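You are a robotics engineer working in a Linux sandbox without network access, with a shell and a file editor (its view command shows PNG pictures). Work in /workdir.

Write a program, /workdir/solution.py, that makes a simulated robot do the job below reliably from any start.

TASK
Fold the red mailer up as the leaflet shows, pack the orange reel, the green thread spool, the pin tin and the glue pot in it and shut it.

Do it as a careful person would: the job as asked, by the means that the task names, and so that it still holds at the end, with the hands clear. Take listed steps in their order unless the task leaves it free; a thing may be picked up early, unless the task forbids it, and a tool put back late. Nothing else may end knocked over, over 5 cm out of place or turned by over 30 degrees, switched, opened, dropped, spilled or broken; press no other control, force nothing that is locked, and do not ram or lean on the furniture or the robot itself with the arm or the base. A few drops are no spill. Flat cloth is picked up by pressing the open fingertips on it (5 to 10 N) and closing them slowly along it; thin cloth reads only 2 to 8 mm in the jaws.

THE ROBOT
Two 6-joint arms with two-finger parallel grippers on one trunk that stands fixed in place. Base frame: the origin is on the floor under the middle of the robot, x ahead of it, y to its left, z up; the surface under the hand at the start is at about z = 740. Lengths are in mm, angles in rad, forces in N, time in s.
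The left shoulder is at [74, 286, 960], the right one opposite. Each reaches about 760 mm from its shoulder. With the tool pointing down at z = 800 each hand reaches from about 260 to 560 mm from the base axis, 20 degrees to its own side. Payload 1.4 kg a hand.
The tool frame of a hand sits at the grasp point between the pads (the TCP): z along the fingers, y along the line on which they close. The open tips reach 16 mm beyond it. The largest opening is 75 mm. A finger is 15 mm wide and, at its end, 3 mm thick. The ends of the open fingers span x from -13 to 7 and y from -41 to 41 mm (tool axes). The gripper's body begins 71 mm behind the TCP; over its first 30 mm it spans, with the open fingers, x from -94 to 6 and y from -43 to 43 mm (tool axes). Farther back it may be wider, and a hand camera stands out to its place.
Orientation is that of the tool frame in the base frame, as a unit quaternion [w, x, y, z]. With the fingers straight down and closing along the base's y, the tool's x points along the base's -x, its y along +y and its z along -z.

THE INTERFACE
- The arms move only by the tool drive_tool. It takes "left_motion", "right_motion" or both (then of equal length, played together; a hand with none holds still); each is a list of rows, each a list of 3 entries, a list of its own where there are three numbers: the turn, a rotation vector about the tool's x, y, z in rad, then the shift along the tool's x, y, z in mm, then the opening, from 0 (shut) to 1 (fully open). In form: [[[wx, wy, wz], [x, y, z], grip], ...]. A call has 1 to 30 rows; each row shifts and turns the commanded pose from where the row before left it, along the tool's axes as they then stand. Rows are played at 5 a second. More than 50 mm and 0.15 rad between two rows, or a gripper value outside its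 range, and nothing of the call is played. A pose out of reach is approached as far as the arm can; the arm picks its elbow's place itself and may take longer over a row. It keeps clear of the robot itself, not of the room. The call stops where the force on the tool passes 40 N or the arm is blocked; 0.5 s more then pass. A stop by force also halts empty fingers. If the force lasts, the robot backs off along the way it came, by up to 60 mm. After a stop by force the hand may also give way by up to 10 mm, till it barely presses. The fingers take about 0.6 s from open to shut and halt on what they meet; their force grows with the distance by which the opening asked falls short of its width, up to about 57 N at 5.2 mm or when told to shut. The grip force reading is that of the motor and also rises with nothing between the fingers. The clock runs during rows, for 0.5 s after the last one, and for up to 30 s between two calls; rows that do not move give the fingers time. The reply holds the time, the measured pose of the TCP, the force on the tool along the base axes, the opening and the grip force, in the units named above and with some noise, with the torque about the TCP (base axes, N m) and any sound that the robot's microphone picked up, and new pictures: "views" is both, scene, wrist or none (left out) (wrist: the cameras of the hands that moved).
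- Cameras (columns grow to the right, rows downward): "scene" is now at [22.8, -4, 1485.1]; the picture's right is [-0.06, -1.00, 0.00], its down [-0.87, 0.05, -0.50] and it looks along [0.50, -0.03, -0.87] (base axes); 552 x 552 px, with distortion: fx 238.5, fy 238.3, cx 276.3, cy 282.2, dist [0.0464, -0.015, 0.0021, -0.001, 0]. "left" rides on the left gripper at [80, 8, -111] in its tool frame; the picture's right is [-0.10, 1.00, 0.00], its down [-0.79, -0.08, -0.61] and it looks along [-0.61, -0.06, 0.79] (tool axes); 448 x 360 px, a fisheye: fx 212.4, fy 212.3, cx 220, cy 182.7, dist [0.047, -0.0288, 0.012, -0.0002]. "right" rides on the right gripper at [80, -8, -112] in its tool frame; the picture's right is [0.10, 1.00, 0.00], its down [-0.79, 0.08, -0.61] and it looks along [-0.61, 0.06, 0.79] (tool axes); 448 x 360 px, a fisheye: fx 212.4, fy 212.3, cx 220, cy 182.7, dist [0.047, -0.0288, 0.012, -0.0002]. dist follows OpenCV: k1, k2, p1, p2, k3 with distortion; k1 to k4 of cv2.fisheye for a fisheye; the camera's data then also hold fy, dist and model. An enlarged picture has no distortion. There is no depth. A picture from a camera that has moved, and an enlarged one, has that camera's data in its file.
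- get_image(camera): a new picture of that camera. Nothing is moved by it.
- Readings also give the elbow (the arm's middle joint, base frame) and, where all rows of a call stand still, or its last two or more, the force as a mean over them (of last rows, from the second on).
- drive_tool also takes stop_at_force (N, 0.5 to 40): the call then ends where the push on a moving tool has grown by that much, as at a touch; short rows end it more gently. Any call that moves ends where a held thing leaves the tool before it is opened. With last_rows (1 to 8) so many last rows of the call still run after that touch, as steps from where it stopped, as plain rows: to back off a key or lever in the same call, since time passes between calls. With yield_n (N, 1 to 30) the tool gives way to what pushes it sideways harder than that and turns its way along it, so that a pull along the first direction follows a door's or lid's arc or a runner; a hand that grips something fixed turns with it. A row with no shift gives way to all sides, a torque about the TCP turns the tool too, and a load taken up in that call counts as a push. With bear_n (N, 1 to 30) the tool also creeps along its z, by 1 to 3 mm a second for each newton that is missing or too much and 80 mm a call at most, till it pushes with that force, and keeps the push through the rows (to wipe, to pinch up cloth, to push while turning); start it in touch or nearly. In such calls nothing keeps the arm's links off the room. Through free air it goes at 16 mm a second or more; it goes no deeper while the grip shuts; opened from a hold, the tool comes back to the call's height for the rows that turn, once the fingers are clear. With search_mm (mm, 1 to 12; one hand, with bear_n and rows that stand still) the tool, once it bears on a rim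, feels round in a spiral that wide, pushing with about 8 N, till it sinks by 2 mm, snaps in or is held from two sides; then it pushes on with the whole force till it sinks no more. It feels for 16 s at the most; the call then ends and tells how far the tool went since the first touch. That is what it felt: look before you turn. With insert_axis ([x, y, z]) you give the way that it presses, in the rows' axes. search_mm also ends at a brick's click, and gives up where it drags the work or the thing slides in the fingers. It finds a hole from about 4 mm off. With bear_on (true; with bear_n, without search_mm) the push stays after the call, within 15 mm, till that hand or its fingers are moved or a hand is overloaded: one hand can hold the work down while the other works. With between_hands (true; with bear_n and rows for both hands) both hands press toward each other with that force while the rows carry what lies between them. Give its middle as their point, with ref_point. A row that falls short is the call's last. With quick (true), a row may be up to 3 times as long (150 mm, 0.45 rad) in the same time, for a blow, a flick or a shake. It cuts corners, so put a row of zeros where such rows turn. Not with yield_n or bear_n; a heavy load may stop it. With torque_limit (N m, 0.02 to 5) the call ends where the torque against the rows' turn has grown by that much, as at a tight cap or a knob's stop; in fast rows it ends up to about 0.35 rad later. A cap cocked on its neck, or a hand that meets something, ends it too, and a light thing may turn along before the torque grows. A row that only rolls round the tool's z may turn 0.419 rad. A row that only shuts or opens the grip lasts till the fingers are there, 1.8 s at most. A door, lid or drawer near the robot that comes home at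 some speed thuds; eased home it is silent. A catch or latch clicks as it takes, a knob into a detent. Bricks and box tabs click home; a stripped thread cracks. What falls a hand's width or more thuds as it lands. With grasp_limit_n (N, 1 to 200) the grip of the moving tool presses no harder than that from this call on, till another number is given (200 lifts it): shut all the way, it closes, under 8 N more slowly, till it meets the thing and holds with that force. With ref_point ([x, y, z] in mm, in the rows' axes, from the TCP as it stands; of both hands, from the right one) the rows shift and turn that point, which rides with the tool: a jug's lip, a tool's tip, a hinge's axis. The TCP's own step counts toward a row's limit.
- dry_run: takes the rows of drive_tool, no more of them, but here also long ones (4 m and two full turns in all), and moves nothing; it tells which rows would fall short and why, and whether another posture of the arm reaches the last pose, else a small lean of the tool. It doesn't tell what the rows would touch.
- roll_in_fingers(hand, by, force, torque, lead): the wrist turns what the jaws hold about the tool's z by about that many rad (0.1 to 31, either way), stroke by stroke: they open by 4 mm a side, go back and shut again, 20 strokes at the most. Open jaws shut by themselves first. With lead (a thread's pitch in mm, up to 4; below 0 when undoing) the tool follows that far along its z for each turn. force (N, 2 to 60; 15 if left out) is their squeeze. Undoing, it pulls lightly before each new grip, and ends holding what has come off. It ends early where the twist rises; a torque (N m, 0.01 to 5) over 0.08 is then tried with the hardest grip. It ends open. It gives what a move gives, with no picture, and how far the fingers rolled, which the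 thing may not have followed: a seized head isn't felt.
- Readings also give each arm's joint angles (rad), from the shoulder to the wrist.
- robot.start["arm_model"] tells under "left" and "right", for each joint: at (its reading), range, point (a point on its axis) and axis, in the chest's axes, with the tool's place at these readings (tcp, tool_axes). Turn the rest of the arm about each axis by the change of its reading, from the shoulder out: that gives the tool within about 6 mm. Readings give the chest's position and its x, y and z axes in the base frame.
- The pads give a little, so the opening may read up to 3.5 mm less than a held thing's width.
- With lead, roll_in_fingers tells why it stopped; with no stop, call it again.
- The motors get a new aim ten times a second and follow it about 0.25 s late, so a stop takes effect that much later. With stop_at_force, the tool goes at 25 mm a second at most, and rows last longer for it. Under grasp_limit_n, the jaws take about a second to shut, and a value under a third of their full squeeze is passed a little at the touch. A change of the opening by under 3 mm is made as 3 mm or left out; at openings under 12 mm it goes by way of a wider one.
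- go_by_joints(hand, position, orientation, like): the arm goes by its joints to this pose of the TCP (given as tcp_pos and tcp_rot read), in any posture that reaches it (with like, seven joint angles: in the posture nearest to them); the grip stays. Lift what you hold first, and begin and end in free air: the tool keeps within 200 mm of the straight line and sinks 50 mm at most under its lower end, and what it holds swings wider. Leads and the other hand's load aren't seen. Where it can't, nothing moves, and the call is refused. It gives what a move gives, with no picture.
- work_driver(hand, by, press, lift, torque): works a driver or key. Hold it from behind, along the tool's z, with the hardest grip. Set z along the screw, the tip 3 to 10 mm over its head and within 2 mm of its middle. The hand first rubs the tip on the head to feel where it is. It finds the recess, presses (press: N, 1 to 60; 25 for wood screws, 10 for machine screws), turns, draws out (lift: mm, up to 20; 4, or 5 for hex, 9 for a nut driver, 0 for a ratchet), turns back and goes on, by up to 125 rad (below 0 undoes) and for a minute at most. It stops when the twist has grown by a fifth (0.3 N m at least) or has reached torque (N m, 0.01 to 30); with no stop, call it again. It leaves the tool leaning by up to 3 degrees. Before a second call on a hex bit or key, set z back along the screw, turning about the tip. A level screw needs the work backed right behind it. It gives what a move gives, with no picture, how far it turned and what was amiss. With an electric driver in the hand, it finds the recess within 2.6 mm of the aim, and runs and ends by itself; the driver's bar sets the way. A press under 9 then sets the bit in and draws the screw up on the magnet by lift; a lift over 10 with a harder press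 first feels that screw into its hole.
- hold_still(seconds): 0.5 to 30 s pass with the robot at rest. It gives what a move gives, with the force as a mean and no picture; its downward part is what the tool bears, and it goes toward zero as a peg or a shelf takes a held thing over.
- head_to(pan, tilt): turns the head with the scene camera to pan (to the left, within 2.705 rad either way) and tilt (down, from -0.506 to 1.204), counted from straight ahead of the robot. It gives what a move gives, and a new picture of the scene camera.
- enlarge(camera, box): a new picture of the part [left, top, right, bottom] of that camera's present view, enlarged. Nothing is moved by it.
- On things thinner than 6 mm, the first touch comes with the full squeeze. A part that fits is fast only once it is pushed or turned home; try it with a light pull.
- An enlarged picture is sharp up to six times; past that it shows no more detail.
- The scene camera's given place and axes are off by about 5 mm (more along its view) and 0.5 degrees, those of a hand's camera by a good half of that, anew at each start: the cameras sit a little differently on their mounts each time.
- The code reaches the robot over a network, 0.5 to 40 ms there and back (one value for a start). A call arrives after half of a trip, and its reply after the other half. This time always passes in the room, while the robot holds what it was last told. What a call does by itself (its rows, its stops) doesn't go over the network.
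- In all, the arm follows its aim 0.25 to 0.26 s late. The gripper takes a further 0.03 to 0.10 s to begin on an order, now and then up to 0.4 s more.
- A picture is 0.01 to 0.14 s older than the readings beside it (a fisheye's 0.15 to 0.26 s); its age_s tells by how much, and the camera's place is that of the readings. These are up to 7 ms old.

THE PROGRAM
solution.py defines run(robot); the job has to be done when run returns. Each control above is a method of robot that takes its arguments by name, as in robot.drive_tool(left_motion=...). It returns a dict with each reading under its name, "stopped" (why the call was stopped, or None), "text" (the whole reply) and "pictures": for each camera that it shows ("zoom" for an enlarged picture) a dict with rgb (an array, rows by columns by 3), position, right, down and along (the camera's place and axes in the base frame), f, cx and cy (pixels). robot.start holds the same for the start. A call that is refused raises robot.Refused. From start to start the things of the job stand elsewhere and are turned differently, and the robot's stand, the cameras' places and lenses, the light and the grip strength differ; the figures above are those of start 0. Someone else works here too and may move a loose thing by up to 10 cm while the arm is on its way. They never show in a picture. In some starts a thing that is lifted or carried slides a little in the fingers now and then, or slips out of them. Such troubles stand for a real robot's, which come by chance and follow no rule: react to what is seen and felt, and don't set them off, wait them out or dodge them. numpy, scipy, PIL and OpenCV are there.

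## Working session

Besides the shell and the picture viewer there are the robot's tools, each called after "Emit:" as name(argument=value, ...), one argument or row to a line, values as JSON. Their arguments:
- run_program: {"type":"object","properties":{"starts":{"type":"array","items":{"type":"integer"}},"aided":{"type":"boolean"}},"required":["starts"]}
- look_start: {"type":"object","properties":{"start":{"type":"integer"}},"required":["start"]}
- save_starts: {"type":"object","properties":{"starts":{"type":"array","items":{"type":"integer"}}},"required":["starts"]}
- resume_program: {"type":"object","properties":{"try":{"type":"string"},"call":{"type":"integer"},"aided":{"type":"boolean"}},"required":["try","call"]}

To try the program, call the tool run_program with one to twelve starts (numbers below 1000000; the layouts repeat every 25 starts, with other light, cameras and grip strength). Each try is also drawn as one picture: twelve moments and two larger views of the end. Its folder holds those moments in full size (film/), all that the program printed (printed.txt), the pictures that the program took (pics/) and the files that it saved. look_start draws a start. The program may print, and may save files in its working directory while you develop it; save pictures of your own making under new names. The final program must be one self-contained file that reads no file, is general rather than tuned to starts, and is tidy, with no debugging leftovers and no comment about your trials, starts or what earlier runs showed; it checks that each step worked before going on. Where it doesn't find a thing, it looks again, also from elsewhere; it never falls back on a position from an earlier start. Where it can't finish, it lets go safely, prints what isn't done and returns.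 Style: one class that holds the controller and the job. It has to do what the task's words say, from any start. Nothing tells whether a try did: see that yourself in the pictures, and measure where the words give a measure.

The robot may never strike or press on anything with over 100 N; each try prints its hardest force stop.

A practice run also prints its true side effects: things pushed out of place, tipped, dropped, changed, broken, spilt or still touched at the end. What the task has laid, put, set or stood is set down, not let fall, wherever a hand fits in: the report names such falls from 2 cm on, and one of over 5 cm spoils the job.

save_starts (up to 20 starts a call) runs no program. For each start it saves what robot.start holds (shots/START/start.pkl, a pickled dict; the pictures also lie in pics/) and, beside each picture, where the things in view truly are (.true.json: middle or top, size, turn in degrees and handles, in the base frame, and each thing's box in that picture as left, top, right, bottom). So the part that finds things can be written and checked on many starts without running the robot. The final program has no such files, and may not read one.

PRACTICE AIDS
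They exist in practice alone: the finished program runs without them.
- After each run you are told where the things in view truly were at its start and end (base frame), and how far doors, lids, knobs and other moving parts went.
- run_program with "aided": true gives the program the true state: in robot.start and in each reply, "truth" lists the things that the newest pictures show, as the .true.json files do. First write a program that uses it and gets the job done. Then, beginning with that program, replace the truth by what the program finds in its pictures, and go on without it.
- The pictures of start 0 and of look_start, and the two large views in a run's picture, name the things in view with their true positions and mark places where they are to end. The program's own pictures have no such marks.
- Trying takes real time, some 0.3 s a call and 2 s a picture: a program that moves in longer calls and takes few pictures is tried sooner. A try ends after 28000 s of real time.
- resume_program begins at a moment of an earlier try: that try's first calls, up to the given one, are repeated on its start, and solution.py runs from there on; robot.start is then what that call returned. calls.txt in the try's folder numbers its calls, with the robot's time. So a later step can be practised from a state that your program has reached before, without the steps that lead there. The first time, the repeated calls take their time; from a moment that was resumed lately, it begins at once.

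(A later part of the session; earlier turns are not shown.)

```bash
cd /workdir && cat src/20_vis.py src/30_ctrl.py
```

```text
def camera(picture):
    """A picture with its camera as the robot gives it."""
    left, _, right = np.linalg.svd(np.column_stack([picture['right'], picture['down'], picture['along']]))
    return SimpleNamespace(rgb=picture['rgb'], place=np.array(picture['position'], float), axes=left @ right,
                           focal=np.array([picture['f'], picture.get('fy', picture['f'])]),
                           centre=np.array([picture['cx'], picture['cy']]),
                           dist=picture.get('dist'), fisheye=picture.get('model') == 'fisheye')


def placed(view, place, axes):
    return SimpleNamespace(**{**vars(view), 'place': place, 'axes': axes})


def nudged(view, change):
    """The view with its camera shifted (mm) and turned (rad) along the base axes."""
    return placed(view, view.place + change[:3], turn(change[3:]) @ view.axes)


def project(view, points):
    local = (np.asarray(points, float) - view.place) @ view.axes
    if view.fisheye:
        radius = np.linalg.norm(local[..., :2], axis=-1, keepdims=True) + 1e-9
        angle = np.minimum(np.arctan2(radius, local[..., 2:]), 1.6)
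        flat = local[..., :2] / radius * angle * np.polyval([*view.dist[::-1], 1], angle ** 2)
    else:
        flat = local[..., :2] / np.maximum(local[..., 2:], 1)
        if view.dist is not None:
            k1, k2, p1, p2, k3 = view.dist
            square = (flat ** 2).sum(-1, keepdims=True)
            flat = flat * (np.polyval([k3, k2, k1, 1], square) + 2 * flat @ [[p2], [p1]]) + square * [p2, p1]
    return view.centre + view.focal * flat


def ray(view, pixels):
    """Directions in the base frame in which the pixels look."""
    flat = (np.asarray(pixels, float) - view.centre) / view.focal
    if view.fisheye:
        radius = angle = np.linalg.norm(flat, axis=-1, keepdims=True) + 1e-9
        for _ in range(6):
            angle = radius / np.polyval([*view.dist[::-1], 1], angle ** 2)
        return np.concatenate([flat / radius * np.sin(angle), np.cos(angle)], -1) @ view.axes.T
    for _ in range(1 if view.dist is None else 6):
        way = np.concatenate([flat, np.ones_like(flat[..., :1])], -1) @ view.axes.T
        flat = flat - (project(view, view.place + 100 * way) - pixels) / view.focal
    return way


def on_level(view, pixels, height):
    """The points at this height over the table that the pixels show."""
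    way = ray(view, pixels)
    return view.place + way * (TABLE + height - view.place[2]) / np.minimum(way[..., 2:], -1e-6)


def sample(image, pixels):
    return cv2.remap(image, pixels[..., 0].astype('f4'), pixels[..., 1].astype('f4'), cv2.INTER_LINEAR)


def colours(view):
    """Warmth (log red/green), yellowness (log green/blue) and lightness of each pixel, less those of the table."""
    red, green, blue = np.log(cv2.GaussianBlur(view.rgb.astype('f4'), (0, 0), 0.7) + 2).transpose(2, 0, 1)
    tones = np.dstack([red - green, green - blue, green])
    table = (tones[..., 0] < 0.42) & (tones[..., 1] > 0.17) & (tones[..., 1] < 0.55) & (green > 3.5)
    tones -= np.median(tones[table], 0) if table.sum() > 500 else np.array([0.13, 0.32, 4.8], 'f4')
    view.tones = tones
    view.card = tones[..., 0] - 0.5 * tones[..., 1] > 0.4
    view.bare = ~view.card & (tones[..., 1] > -0.13) & (tones[..., 2] > -0.9)
    return view


def card_outline(spacing=5.0):
    """Points along the edges of every panel, on both faces, each with a second point a little further along."""
    edges = {}
    for name, (_, _, outline) in PANELS.items():
        pairs = []
        for first, second in zip(outline, np.roll(outline, -1, 0)):
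            length = np.linalg.norm(second - first)
            way = (second - first) / length
            for distance in np.linspace(3, length - 3, int(length / spacing)) if length > 12 else []:
                pairs += [[[*(first + (distance + ahead) * way), z] for ahead in (0, 1)] for z in (0, CARD)]
        edges[name] = np.array(pairs)
    return edges


EDGES = card_outline()


def edge_points(pose, folds):
    return np.vstack([EDGES[name] @ axes.T + origin for name, (axes, origin) in panel_frames(pose, folds).items()])


def corners(pose, folds, heights=(0, CARD)):
    """The corners of each panel's faces in the base frame."""
    return [np.insert(PANELS[name][2], 2, z, 1) @ axes.T + origin
            for name, (axes, origin) in panel_frames(pose, folds).items() for z in heights]


def silhouette(view, pose, folds, scale=1.0):
    """The mailer as it would show in the view, drawn at the given scale."""
    mask = np.zeros([int(size * scale) for size in view.rgb.shape[:2]], 'u1')
    faces = corners(pose, folds)
    if view.fisheye:
        faces = [np.linspace(face, np.roll(face, -1, 0), 6, False, axis=1).reshape(-1, 3) for face in faces]
    pixels = np.round(8 * (scale * (project(view, np.vstack(faces)) + 0.5) - 0.5)).astype('i4')
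    for face in np.split(pixels, np.cumsum([len(face) for face in faces])[:-1]):
        cv2.fillPoly(mask, [face], 1, shift=3)
    return mask


def rim_points(view, pose, folds):
    """Which edge points lie on the silhouette's rim; their pixels and outward normals."""
    pairs = project(view, edge_points(pose, folds))
    pixels, along = pairs[:, 0], pairs[:, 1] - pairs[:, 0]
    normals = along[:, ::-1] * [1, -1] / (np.linalg.norm(along, axis=1, keepdims=True) + 1e-9)
    mask = silhouette(view, pose, folds).astype('f4')
    cover = sample(mask, pixels[:, None] + np.array([[-6], [-2.5], [2.5], [6]]) * normals[:, None])
    behind, ahead = cover[:, :2].mean(1), cover[:, 2:].mean(1)
    normals *= np.sign(behind - ahead)[:, None]
    twin = np.arange(len(pixels)) ^ 1
    chosen = (np.abs(behind - ahead) > 0.95) & (((pixels - pixels[twin]) * normals).sum(1) >= 0)
    return chosen, pixels[chosen], normals[chosen]


def find_edges(view, pixels, normals, reach):
    """Where card turns to bare table along these normals, and along which of them it does."""
    steps = np.arange(-reach - 4, reach + 4.01, 0.5)
    lines = pixels[:, None] + steps[None, :, None] * normals[:, None]
    card, bare = sample(view.card.astype('f4'), lines), sample(view.bare.astype('f4'), lines)
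    light = sample(np.exp(view.tones[..., 2]), lines)
    rise = np.maximum(light[:, 5:-3] - light[:, 3:-5], 0)
    score = rise * (card[:, :-8] > 0.5) * (bare[:, 8:] > 0.5) * np.exp(-0.5 * (steps[4:-4] / reach) ** 2)
    weight = rise ** 2 * (np.abs(np.arange(rise.shape[1]) - score.argmax(1)[:, None]) <= 3) + 1e-9
    return pixels + (weight @ steps[4:-4] / weight.sum(1))[:, None] * normals, score.max(1) > 0


def fit_rim(scene_of, spread, reaches):
    """Changes, each about its spread at most, that lay the mailer's rim on the picture's.

    scene_of(changes) gives the view, the pose and the folds. Also tells how many rim points fit, and their share.
    """
    change = np.zeros(len(spread))
    for reach in reaches:
        view, pose, folds = scene_of(change)
        chosen, pixels, normals = rim_points(view, pose, folds)
        if len(pixels) == 0:
            return change, 0, 0.0
        edges, found = find_edges(view, pixels, normals, reach)

        def misfit(trial):
            view, pose, folds = scene_of(trial)
            offsets = (project(view, edge_points(pose, folds)[chosen, 0]) - edges) * normals
            return np.r_[offsets[found].sum(1), trial / spread]

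        result = least_squares(misfit, change, loss='soft_l1', f_scale=max(0.5, reach / 8), x_scale=spread,
                               max_nfev=8)
        change = result.x
    close = (np.abs(result.fun[:-len(spread)]) < 1.5).sum()
    return change, close, close / max(found.sum(), 1)


def find_apex(view, guess):
    """The top of the dark fingertip near a pixel of an enlarged hand picture."""
    left, top = np.maximum(guess.astype(int) - 45, 0)
    patch = cv2.GaussianBlur(view.rgb[top:top + 100, left:left + 90, 0].astype('f4'), (0, 0), 0.8)
    dark, light = np.percentile(patch[-15:], 10), np.median(patch[:40])
    _, labels, stats, _ = cv2.connectedComponentsWithStats((patch < (dark + light) / 2).astype('u1'))
    if light < 1.4 * dark or len(stats) < 2:
        return None
    rows, columns = np.nonzero(labels == 1 + stats[1:, cv2.CC_STAT_AREA].argmax())
    return np.array([left + columns[rows <= rows.min() + 3].mean(), top + rows.min()]) if rows.min() > 2 else None


class Setback(Exception):
    """A step did not go as planned."""


class MailerPacker:
    """Controller for the two soft arms, and the job itself."""

    def __init__(self, robot):
        self.robot = robot
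        self.calls = 0  #DBG
        self.truth = {}  #DBG
        self.logfile = open('log.txt', 'w')  #DBG
        self.trace = []  #DBG
        self.arms = {hand: SimpleNamespace(model=arm_model(hand, np.zeros(18)), way=np.zeros(6), adrift=True)
                     for hand in HANDS}
        self.heard = ''
        self.load = None
        self.read(robot.start)
        for hand, arm in self.arms.items():
            arm.command = arm.read
            self.take_over(hand)
        self.pose = None
        self.folds = dict(FLAT)
        self.head_error = np.zeros(6)
        self.head = None

    # ---------------------------------------------------------------- talking to the robot

    def log(self, *words):  #DBG
        print(f'#{self.calls}', *words, file=self.logfile, flush=True)  #DBG

    def read(self, reply):
        self.reply = reply
        for hand, arm in self.arms.items():
            if hand + '_tcp_pos' in reply:
                w, x, y, z = reply[hand + '_tcp_rot']
                arm.read = np.array(reply[hand + '_tcp_pos']), Rotation.from_quat([x, y, z, w]).as_matrix()
                arm.q = np.delete(reply[hand + '_joint angles'], 2)
                arm.force = np.array(reply[hand + '_contact_force'])
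                arm.width = reply[hand + '_opening']
        for t in reply.get('truth') or []: self.truth[t['name']] = t  #DBG
        extra = [l for l in reply['text'].split('\n') if l.strip() and not l.startswith(('left_', 'right_', 'chest', 'head pan', 'clock', 'left joints allow', 'right joints allow', 'stops so far'))]  #DBG
        if self.calls and (extra or reply.get('stopped')) and 'left_tcp_pos' in reply and 'cx and cy' not in reply['text']: self.log('!!', ' | '.join(extra)[:170])  #DBG
        return reply

    def call(self, name, **arguments):
        self.calls += 1  #DBG
        return self.read(getattr(self.robot, name)(**arguments))

    def true_pose(self, hand):
        arm = self.arms[hand]
        return true_pose(hand, arm.model, arm.q, arm.way, torques(hand, arm.q)[0])

    def fingertip(self, hand, finger=0):
        tcp, tool = self.true_pose(hand)
        return tcp + tool @ [0, finger * self.arms[hand].width / 2, TIP]

    def take_over(self, hand):
        """Plan on from where the arm is read to be."""
        arm = self.arms[hand]
        arm.goal = stop(self.fingertip(hand), self.true_pose(hand)[1], arm.width if arm.width > 3 else 0)
        arm.turning_point = self.posture(hand, arm.goal)[0]

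    # ---------------------------------------------------------------- moving

    def posture(self, hand, goal):
        """True joint angles at a goal, and by how much they keep within their ranges."""
        model = self.arms[hand].model
        return joints_for(hand, model.seat.T @ (tcp_of(goal) - model.shift), model.seat.T @ goal.tool)

    def command_for(self, hand, goal):
        """The pose to command so that the tool truly gets to the goal and pushes as the goal asks."""
        arm = self.arms[hand]
        q, margin = self.posture(hand, goal)
        self.worst = min(getattr(self, 'worst', 1), margin)  #DBG
        moved = np.abs(q - arm.turning_point) > 0.002
        arm.way = np.where(moved, np.sign(q - arm.turning_point), arm.way)
        arm.turning_point = np.where(moved, q, arm.turning_point)
        weight, load = torques(hand, q, goal.push)
        tcp, tool = chain(hand, q + load / STIFFNESS)[:2]
        load /= max(1, np.linalg.norm(tcp - tcp_of(goal)) / 115, np.linalg.norm(between(tool, goal.tool)) / 0.4)
        lag = (BACKLASH + FRICTION + LOAD_FRICTION * np.abs(weight - load)) * arm.way
        q = q - arm.model.zero - DROOP + lag + load / STIFFNESS - FLEX * (weight - load)
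        arm.asked = np.clip(q, JOINT_MIN + 0.01, JOINT_MAX - 0.01)
        return chain(hand, arm.asked)[:2]

    def rows_for(self, paths):
        """Rows that take each hand through its goals, and for each row the number of its goal."""
        rows, numbers = {hand: [] for hand in paths}, []
        for number, goals in enumerate(zip(*paths.values())):
            aims = {hand: self.command_for(hand, goal) for hand, goal in zip(paths, goals)}
            parts = 1 + int(max(max(np.linalg.norm(aim[0] - self.arms[hand].command[0]) / 49,
                                    np.linalg.norm(between(self.arms[hand].command[1], aim[1])) / 0.148)
                                for hand, aim in aims.items()))
            numbers += [number] * parts
            for hand, goal in zip(paths, goals):
                arm = self.arms[hand]
                (place, tool), aim = arm.command, aims[hand]
                twist, shift = between(tool, aim[1]) / parts, (aim[0] - place) / parts
                for _ in range(parts):
                    rows[hand].append([twist.tolist(), (tool.T @ shift).tolist(), goal.opening / OPEN])
                    tool = tool @ turn(twist)
                arm.command, arm.goal = aim, goal
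        return rows, numbers

    def play(self, paths, rest=1, **options):
        """Send each hand through its goals, one row a goal. Card that slips from between the fingers is no mishap."""
        self.worst = 1  #DBG
        rows, numbers = self.rows_for(paths)
        if self.worst < 0: self.log('!! margin', list(paths), round(self.worst, 2))  #DBG
        for hand_rows in rows.values():
            hand_rows += [[[0.0] * 3, [0.0] * 3, hand_rows[-1][2]]] * rest
        for first in range(0, len(hand_rows), 30):
            reply = self.call('drive_tool', **{hand + '_motion': rows[hand][first:first + 30] for hand in rows},
                              **options)
            self.heard += reply['text']
            if reply['stopped'] or 'out of reach' in reply['text']:
                break
        else:
            for hand in paths: a = self.arms[hand]; self.trace.append((self.calls, hand, a.asked, a.q, a.way, a.goal.push, a.force))  #DBG
            return
        idle = {hand: arm.goal for hand, arm in self.arms.items()}
        for hand in HANDS if reply['stopped'] else paths:
            self.arms[hand].command, self.arms[hand].adrift = self.arms[hand].read, True
            self.take_over(hand)
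        if self.load or 'left the tool' not in (reply['stopped'] or ''):
            raise Setback(reply['stopped'] or 'a hand fell short of its way')
        row = first + int(re.search(r'stopped in row (\d+)', reply['text']).group(1))
        number = numbers[min(row, len(numbers) - 1)]
        self.move(4, rest=0, **{**idle, **{hand: path[number] for hand, path in paths.items()}})
        self.play({hand: path[number:] for hand, path in paths.items()}, rest, **options)

    def move(self, step=20.0, rest=1, **ways):
        """Move hands in straight lines through waypoints, in step with each other; step is in mm a row."""
        ways = {hand: [self.arms[hand].goal] + (way if isinstance(way, list) else [way])
                for hand, way in ways.items()}
        paths = {hand: [] for hand in ways}
        for index in range(1, max(map(len, ways.values()))):
            legs = {hand: (way[min(index - 1, len(way) - 1)], way[min(index, len(way) - 1)])
                    for hand, way in ways.items()}
            length = max(max(np.linalg.norm(blend(first, second, 0).point - second.point),
                             120 * np.linalg.norm(between(first.tool, second.tool)),
                             2.5 * np.linalg.norm(second.push - first.push),
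                             0.5 * abs(second.opening - first.opening)) for first, second in legs.values())
            count = max(1, int(np.ceil(length / step)))
            for hand, leg in legs.items():
                paths[hand] += [blend(*leg, (row + 1) / count) for row in range(count)]
        self.play(paths, rest)

    def swing(self, rest=1, **goals):
        """Move hands to goals along straight lines in joint space; for free air."""
        ends = {hand: [self.posture(hand, goal)[0] for goal in (self.arms[hand].goal, goals[hand])] for hand in goals}
        count = 1 + int(max(np.abs((last - first) * [13, 13, 13, 9, 9, 8]).max() for first, last in ends.values()))
        paths = {hand: [] for hand in goals}
        for hand, (first, last) in ends.items():
            model = self.arms[hand].model
            for row in range(1, count):
                tcp, tool = chain(hand, first + (last - first) * row / count)[:2]
                paths[hand].append(stop(model.seat @ (tcp + TIP * tool[:, 2]) + model.shift, model.seat @ tool,
                                        goals[hand].opening))
            paths[hand].append(goals[hand])
        self.play(paths, rest)
        for hand in goals:
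            if self.arms[hand].adrift:
                self.anchor(hand, goals[hand])

    def follow(self, hand, goals, step=5.0, limit=40.0):
        """Move a hand through goals against a resistance, aiming further each time by what it fell short."""
        lead = np.zeros(3)
        for goal in goals:
            self.move(step, **{hand: self.altered(goal, lead, push=goal.push)})
            short = goal.point - self.fingertip(hand, goal.finger)
            if getattr(self, 'verbose', 0): self.log('  follow', spin(self.pose[2]).T @ -short, 'lead', spin(self.pose[2]).T @ lead, self.told())  #DBG
            lead = lead + 0.5 * short
            lead /= max(1, np.linalg.norm(lead) / limit)

    def grip(self, hand, opening, **options):
        """Open or close the jaws while the arm stands still."""
        arm = self.arms[hand]
        arm.goal = stop(tcp_of(arm.goal) + TIP * arm.goal.tool[:, 2], arm.goal.tool, opening, arm.goal.push)
        self.heard += self.call('drive_tool', **{hand + '_motion': [[[0.0] * 3, [0.0] * 3, opening / OPEN]] * 2},
                                **options)['text']

    def anchor(self, hand, goal):
        """Tie the reckoned command to the robot's own again, at a goal in free air."""
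        arm = self.arms[hand]
        arm.command, arm.goal, arm.adrift = self.command_for(hand, goal), goal, False
        x, y, z, w = Rotation.from_matrix(arm.command[1]).as_quat().tolist()
        self.call('go_by_joints', hand=hand, position=arm.command[0].tolist(), orientation=[w, x, y, z])

    def parked(self, hand):
        return stop([290, 520 * SIDE[hand], TABLE + 190], pointing(45 * SIDE[hand], 0))
```

```bash
cd /workdir && cat src/40_see.py src/50_blank.py
```

```text
    # ---------------------------------------------------------------- seeing

    def at(self, point):
        """A point of the box frame in the base frame."""
        return spin(self.pose[2]) @ point + [self.pose[0], self.pose[1], TABLE]

    def overview(self):
        self.head = camera(self.call('get_image', camera='scene')['pictures']['scene'])
        return colours(nudged(self.head, self.head_error))

    def close_up(self, points, margin=20):
        """An enlarged picture from the head that takes in these points."""
        pixels = project(nudged(self.head, self.head_error), points)
        half = min(np.ptp(pixels, axis=0).max() / 2 + margin, 270)
        middle = np.clip((pixels.min(0) + pixels.max(0)) / 2, half, len(self.head.rgb) - half)
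        box = [int(value) for value in (*(middle - half), *(middle + half))]
        picture = self.call('enlarge', camera='scene', box=box)['pictures']['zoom']
        return colours(nudged(camera(picture), self.head_error))

    def find_blank(self):
        """Find the flat blank anywhere on the table."""
        view = self.overview()
        grid = np.stack(np.meshgrid(np.arange(60, 900, 4.0), np.arange(-700, 700, 4.0), [TABLE + CARD]), -1)[:, :, 0]
        card = (sample(view.card.astype('f4'), project(view, grid)) > 0.5).astype('u1')
        _, labels, stats, _ = cv2.connectedComponentsWithStats(card)
        if stats[1:, cv2.CC_STAT_AREA].max(initial=0) < 3000:
            return False
        middle = grid[labels == 1 + stats[1:, cv2.CC_STAT_AREA].argmax()].mean(0)
        poses = [np.r_[(middle - spin(yaw) @ [0, 57, 0])[:2], yaw] for yaw in range(-180, 180, 3)]
        self.pose = max(poses, key=lambda pose: (silhouette(view, pose, FLAT) * (view.card - 0.5)).sum())
        self.survey()
        return self.align_head()

    def align_head(self):
        """Correct the head camera so that its last picture shows the flat blank where it is known to lie."""
        change, count, share = fit_rim(lambda trial: (nudged(self.view, trial), self.pose, FLAT),
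                                       np.array([8, 8, 8, 0.01, 0.01, 0.01]), (20, 10, 6, 4, 3))
        self.head_error = self.head_error + change
        self.log('head', self.head_error[:3], np.degrees(self.head_error[3:]), count, round(share, 2))  #DBG
        return count > 120 and share > 0.85

    def survey(self, loose=None, view=None):
        """Look where the mailer is now, and how far the loose panels are folded, each within its given range.

        Tells whether that fits the picture well.
        """
        loose = loose or {}
        view = view or self.close_up(np.vstack(corners(self.pose, self.folds)), 30)
        evidence = cv2.resize(view.card.astype('f4') - view.bare, None, fx=0.25, fy=0.25, interpolation=cv2.INTER_AREA)
        ranges = np.array([50, 50, 25, *loose.values()], float)

        def state(change):
            folds = {**self.folds, **{name: self.folds[name] + part for name, part in zip(loose, change[3:])}}
            return self.pose + change[:3], folds

        def overlap(change):
            return (silhouette(view, *state(change), 0.25) * evidence).sum() - 10 * ((change / ranges) ** 2).sum()

        rough = np.zeros(len(ranges))
        for size in (1.0, 1.0, 0.4, 0.4, 0.15):
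            for step in np.diag(ranges) * size / 5:
                rough = max((rough + count * step for count in range(-5, 6)), key=overlap)
        fine, count, share = fit_rim(lambda change: (view, *state(rough + change)), ranges / 5, (10, 6, 4, 3))
        self.pose, self.folds = state(rough + fine)
        self.pose[2] = wrap(self.pose[2])
        self.view = view
        self.log('survey', self.pose, {k: round(float(self.folds[k])) for k in loose}, count, round(share, 2), self.told(loose))  #DBG
        return count > 60 and share > 0.7

    def told(self, names=()):  #DBG
        m = self.truth.get('red mailer')  #DBG
        return '' if not m else f"| true {m['centre'][:2]} {m['yaw']} t{m['tilt']} " + ' '.join(f"{''.join(w[0] + ('' if w[0] not in 'fl' else w[1]) for w in t['name'].split()[2:])}={t['now']:.0f}" for t in self.reply.get('truth') or [] if 'now' in t and abs(t['now']) > 1.5 and not any(w in t['name'] for w in getattr(self, 'mute', ())))  #DBG

    # ---------------------------------------------------------------- calibrating

    def viewpoint(self, hand, place, heading, tilt):
        """A goal at this place and lean, rolled so that the hand's camera sees the blank."""
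        def merit(goal):
            sight = self.at([0, 50, 0]) - goal.point - goal.tool @ [80, 0, -127]
            return goal.tool @ [-0.45, 0, 0.89] @ sight / np.linalg.norm(sight) - 9 * (self.posture(hand, goal)[1] < 0.2)

        return max((stop(place, pointing(heading, tilt, roll)) for roll in range(-180, 180, 10)), key=merit)

    def hand_view(self, hand, picture=None):
        """A picture from a hand, with its camera where it truly is."""
        arm = self.arms[hand]
        view = on_hand(camera(picture or self.call('get_image', camera=hand)['pictures'][hand]), arm.read, arm.model)
        tcp, tool = self.true_pose(hand)
        return colours(placed(view, tcp + tool @ view.place, tool @ view.axes))

    def sight_fingertips(self, hand):
        """The rays along which the hand's camera sees its open fingertips, in the tool frame as it is given."""
        picture = self.call('enlarge', camera=hand, box=[140, 110, 300, 240])['pictures']['zoom']
        view = on_hand(camera(picture), self.arms[hand].read, arm_model(hand, np.zeros(18)))
        apexes = [find_apex(view, project(view, APEX * [1, finger, 1])) for finger in (1, -1)]
        if all(apex is not None for apex in apexes):
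            return view.place, ray(view, apexes) / np.linalg.norm(ray(view, apexes), axis=1, keepdims=True)

    def sight_blank(self, hand):
        """Where the hand's camera is, going by the blank in its picture."""
        arm = self.arms[hand]
        picture = self.call('get_image', camera=hand)['pictures'][hand]
        view = self.hand_view(hand, picture)
        change, count, share = fit_rim(lambda trial: (nudged(view, trial), self.pose, FLAT),
                                       np.array([15, 15, 15, 0.1, 0.1, 0.1]), (36, 26, 16, 10, 6, 4, 3))
        if share < 0.95 or count < 120: self.log('sight', hand, change[:3], np.degrees(change[3:]), count, round(share, 2))  #DBG
        if count > 80 and share > 0.85:
            seen = nudged(view, change)
            return SimpleNamespace(q=arm.q, way=arm.way, weight=torques(hand, arm.q)[0], read=arm.read,
                                   given=camera(picture), place=seen.place, axes=seen.axes)

    def fit_arms(self, sights, tips):
        """Fit both arms, their cameras' mounts and the blank's pose to what the hands have seen."""
        spread = np.r_[ARM_SPREAD, ARM_SPREAD, 8, 8, 0.7]
        pivot = self.at([0, 0, 0])

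        def misfit(figures):
            parts, blank = [figures / spread], spin(figures[38])
            for hand, own in zip(HANDS, np.split(figures[:36], 2)):
                model = arm_model(hand, own)
                for place, rays in tips[hand]:
                    offsets = APEX * [[1, 1, 1], [1, -1, 1]] - place - model.mount_shift
                    parts.append(np.cross(offsets, rays @ model.mount_turn.T).ravel() / 0.25)
                for sight in sights[hand]:
                    tcp, tool = true_pose(hand, model, sight.q, sight.way, sight.weight)
                    mount = on_hand(sight.given, sight.read, model)
                    seen_tool = blank @ sight.axes @ mount.axes.T
                    seen_tcp = pivot + blank @ (sight.place - pivot) + [*figures[36:38], 0] - seen_tool @ mount.place
                    parts += [seen_tcp - tcp, 200 * between(tool, seen_tool)]
            return np.concatenate(parts)

        result = least_squares(misfit, np.zeros(39), loss='soft_l1', f_scale=2, x_scale=spread, max_nfev=12)
        for hand, own in zip(HANDS, np.split(result.x[:36], 2)):
            self.arms[hand].model = arm_model(hand, own)
            self.take_over(hand)
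        self.figures = result.x  #DBG
        return result.x[36:], np.sqrt(np.mean(result.fun[39:] ** 2))

    def calibrate(self):
        """Learn the errors of both arms and of all cameras from pictures of the flat blank."""
        sights, tips = {hand: [] for hand in HANDS}, {hand: [] for hand in HANDS}
        for hand in HANDS:
            side = SIDE[hand]
            for index, (x, y, z, heading, tilt) in enumerate(VIEWPOINTS):
                place = [x, side * y + 0.5 * self.pose[1], TABLE + z]
                self.swing(rest=2, **{hand: self.viewpoint(hand, place, side * heading, tilt)})
                sights[hand] += filter(None, [self.sight_blank(hand)])
                if len(tips[hand]) < 2:
                    tips[hand] += filter(None, [self.sight_fingertips(hand)])
                if index in (0, 2) and sights[hand]:
                    self.fit_arms(sights, tips)
            self.swing(**{hand: self.parked(hand)})
        if min(map(len, sights.values())) < 5 or not all(tips.values()):
            return False
        before = self.pose
        if not self.survey() or np.abs(self.pose - before).max() > 1.5:
            return False
        correction, error = self.fit_arms(sights, tips)
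        self.pose = before + correction
        for k in (0, 18): self.log('arm', np.degrees(self.figures[k:k + 6]), self.figures[k + 6:k + 9], np.degrees(self.figures[k + 9:k + 12]), self.figures[k + 12:k + 15])  #DBG
        self.log('calibrated', self.pose, 'error', round(error, 2))  #DBG
        return self.align_head() and error < 2

    # ---------------------------------------------------------------- placing the hands

    def boxed(self, point, heading, tilt, roll, opening=0.0, push=(0, 0, 0), finger=0):
        """A waypoint given in the box frame."""
        return stop(self.at(point), pointing(self.pose[2] + heading, tilt, roll), opening,
                    spin(self.pose[2]) @ push, finger)

    def reaching(self, hand, point, least_tilt, **options):
        """A waypoint with the hand leaning away from its shoulder, no more than its reach calls for."""
        heading = np.degrees(np.arctan2(point[1] - 300 * SIDE[hand], point[0] - 60))
        for tilt in range(least_tilt, 54, 2):
            goal = stop(point, pointing(heading, tilt), **options)
            if self.posture(hand, goal)[1] > 0.1:
                break
        return goal

    @staticmethod
    def altered(goal, shift=(0, 0, 0), **changes):
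        return stop(**{**vars(goal), 'point': goal.point + shift, 'push': (0, 0, 0), **changes})

    def drawn_back(self, goal, by):
        return self.altered(goal, [0, 0, 25] - by * goal.tool[:, 2])

    def land(self, over=100, **goals):
        """Bring hands down on their goals, fingers first, gently, and let them push as the goals ask."""
        self.swing(rest=0, **{hand: self.drawn_back(goal, over) for hand, goal in goals.items()})
        self.move(15, rest=0, **{hand: self.altered(goal, (0, 0, 12)) for hand, goal in goals.items()})
        self.move(4, **{hand: [self.altered(goal), goal] for hand, goal in goals.items()})

    def rise(self, *hands, by=100):
        """Ease off and draw hands back, up and out of the work."""
        self.move(10, rest=0, **{hand: self.altered(self.arms[hand].goal, (0, 0, 6)) for hand in hands})
        self.move(22, rest=0, **{hand: self.drawn_back(self.arms[hand].goal, by) for hand in hands})

    def stand_back(self, *hands):
        self.swing(**{hand: self.parked(hand) for hand in hands or HANDS})

    def where(self, hand, tag=''):  #DBG
        a = self.arms[hand]; B = spin(self.pose[2]).T; p = self.fingertip(hand, a.goal.finger)  #DBG
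        self.log(tag, hand[0], B @ (p - self.at([0, 0, 0])), 'e', B @ (p - a.goal.point), 'F', B @ a.force, 'w', a.width, *(['dq', np.round(1000 * (a.q - a.asked)).astype(int)] if np.linalg.norm(p - a.goal.point) > 9 else []))  #DBG

    def checkpoint(self, name):  #DBG
        state = {k: v for k, v in vars(self).items() if k not in ('robot', 'logfile', 'view', 'reply', 'trace')}  #DBG
        state['head'] = SimpleNamespace(**{**vars(self.head), 'rgb': np.zeros((len(self.head.rgb), 1, 1), 'u1')})  #DBG
        pickle.dump(state, open(f'ck_{name}.pkl', 'wb')); self.log('== checkpoint', name)  #DBG

    def restore(self):  #DBG
        import base64, zlib  #DBG
        vars(self).update(pickle.loads(zlib.decompress(base64.b64decode(STATE)))); self.read(self.robot.start); [setattr(a, 'adrift', False) for a in self.arms.values() if not hasattr(a, 'adrift')]  #DBG

    def peek(self, tag=''):  #DBG
        self.close_up(np.vstack(corners(self.pose, self.folds)), 10); self.log(tag, self.told())  #DBG

    # ---------------------------------------------------------------- sliding the flat blank

    def slide_blank(self, target):
        """Slide and turn the flat blank to a pose, in strokes, under a fingertip of each hand."""
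        spots = np.array([(x, y, CARD) for x in range(-195, 196, 15) for y in range(-90, 256, 15)
                          if (abs(x) < 75 or 100 < abs(x) < 125 and y < 100 or abs(x) > 100 and abs(y) < 35)])
        for _ in range(9):
            wanted = np.r_[target[:2] - self.pose[:2], wrap(target[2] - self.pose[2])]
            if np.abs(wanted / [14, 20, 5]).max() < 1:
                return True
            stroke = wanted / np.ceil(np.abs(wanted / [150, 150, 65]).max())
            shares = np.linspace(0, 1, 7)
            tracks = np.array([spots @ axes.T + origin for axes, origin in
                               (panel_frames(self.pose + share * stroke, FLAT)['floor'] for share in shares)])
            costs = [np.abs(tracks[..., :2] - [410, 110 * SIDE[hand]]).max(0) @ [1, 1]
                     + 1000 * (tracks[..., 0].min(0) < self.table_edge + 20) for hand in HANDS]
            apart = (tracks[:, :, None, 1] - tracks[:, None, :, 1]).min(0)
            chosen = np.unravel_index(np.argmin(costs[0][:, None] + costs[1] + 1000 * (apart < 170)), apart.shape)
            ways = {}
            for hand, spot in zip(HANDS, chosen):
                track = tracks[:, spot]
                drags = np.gradient(track, axis=0)
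                drags *= 5.5 / (np.linalg.norm(drags, axis=1, keepdims=True) + 0.3)
                ways[hand] = [self.reaching(hand, point, 20, opening=0, push=drag + [0, 0, -7])
                              for point, drag in zip(track, drags)]
            self.land(**{hand: self.altered(way[0], push=(0, 0, -7)) for hand, way in ways.items()})
            self.move(8, **ways)
            for _ in range(2):
                lags = {hand: (way[-1].point - self.fingertip(hand)) * [1, 1, 0] for hand, way in ways.items()}
                if max(map(np.linalg.norm, lags.values())) > 6:
                    self.move(4, **{hand: self.altered(self.arms[hand].goal, 0.8 * lag, push=ways[hand][-1].push)
                                    for hand, lag in lags.items()})
            self.pose = self.pose + stroke
            self.rise(*HANDS)
            self.stand_back()
            if not (self.survey() or self.find_blank()):
                return False
        return False
```

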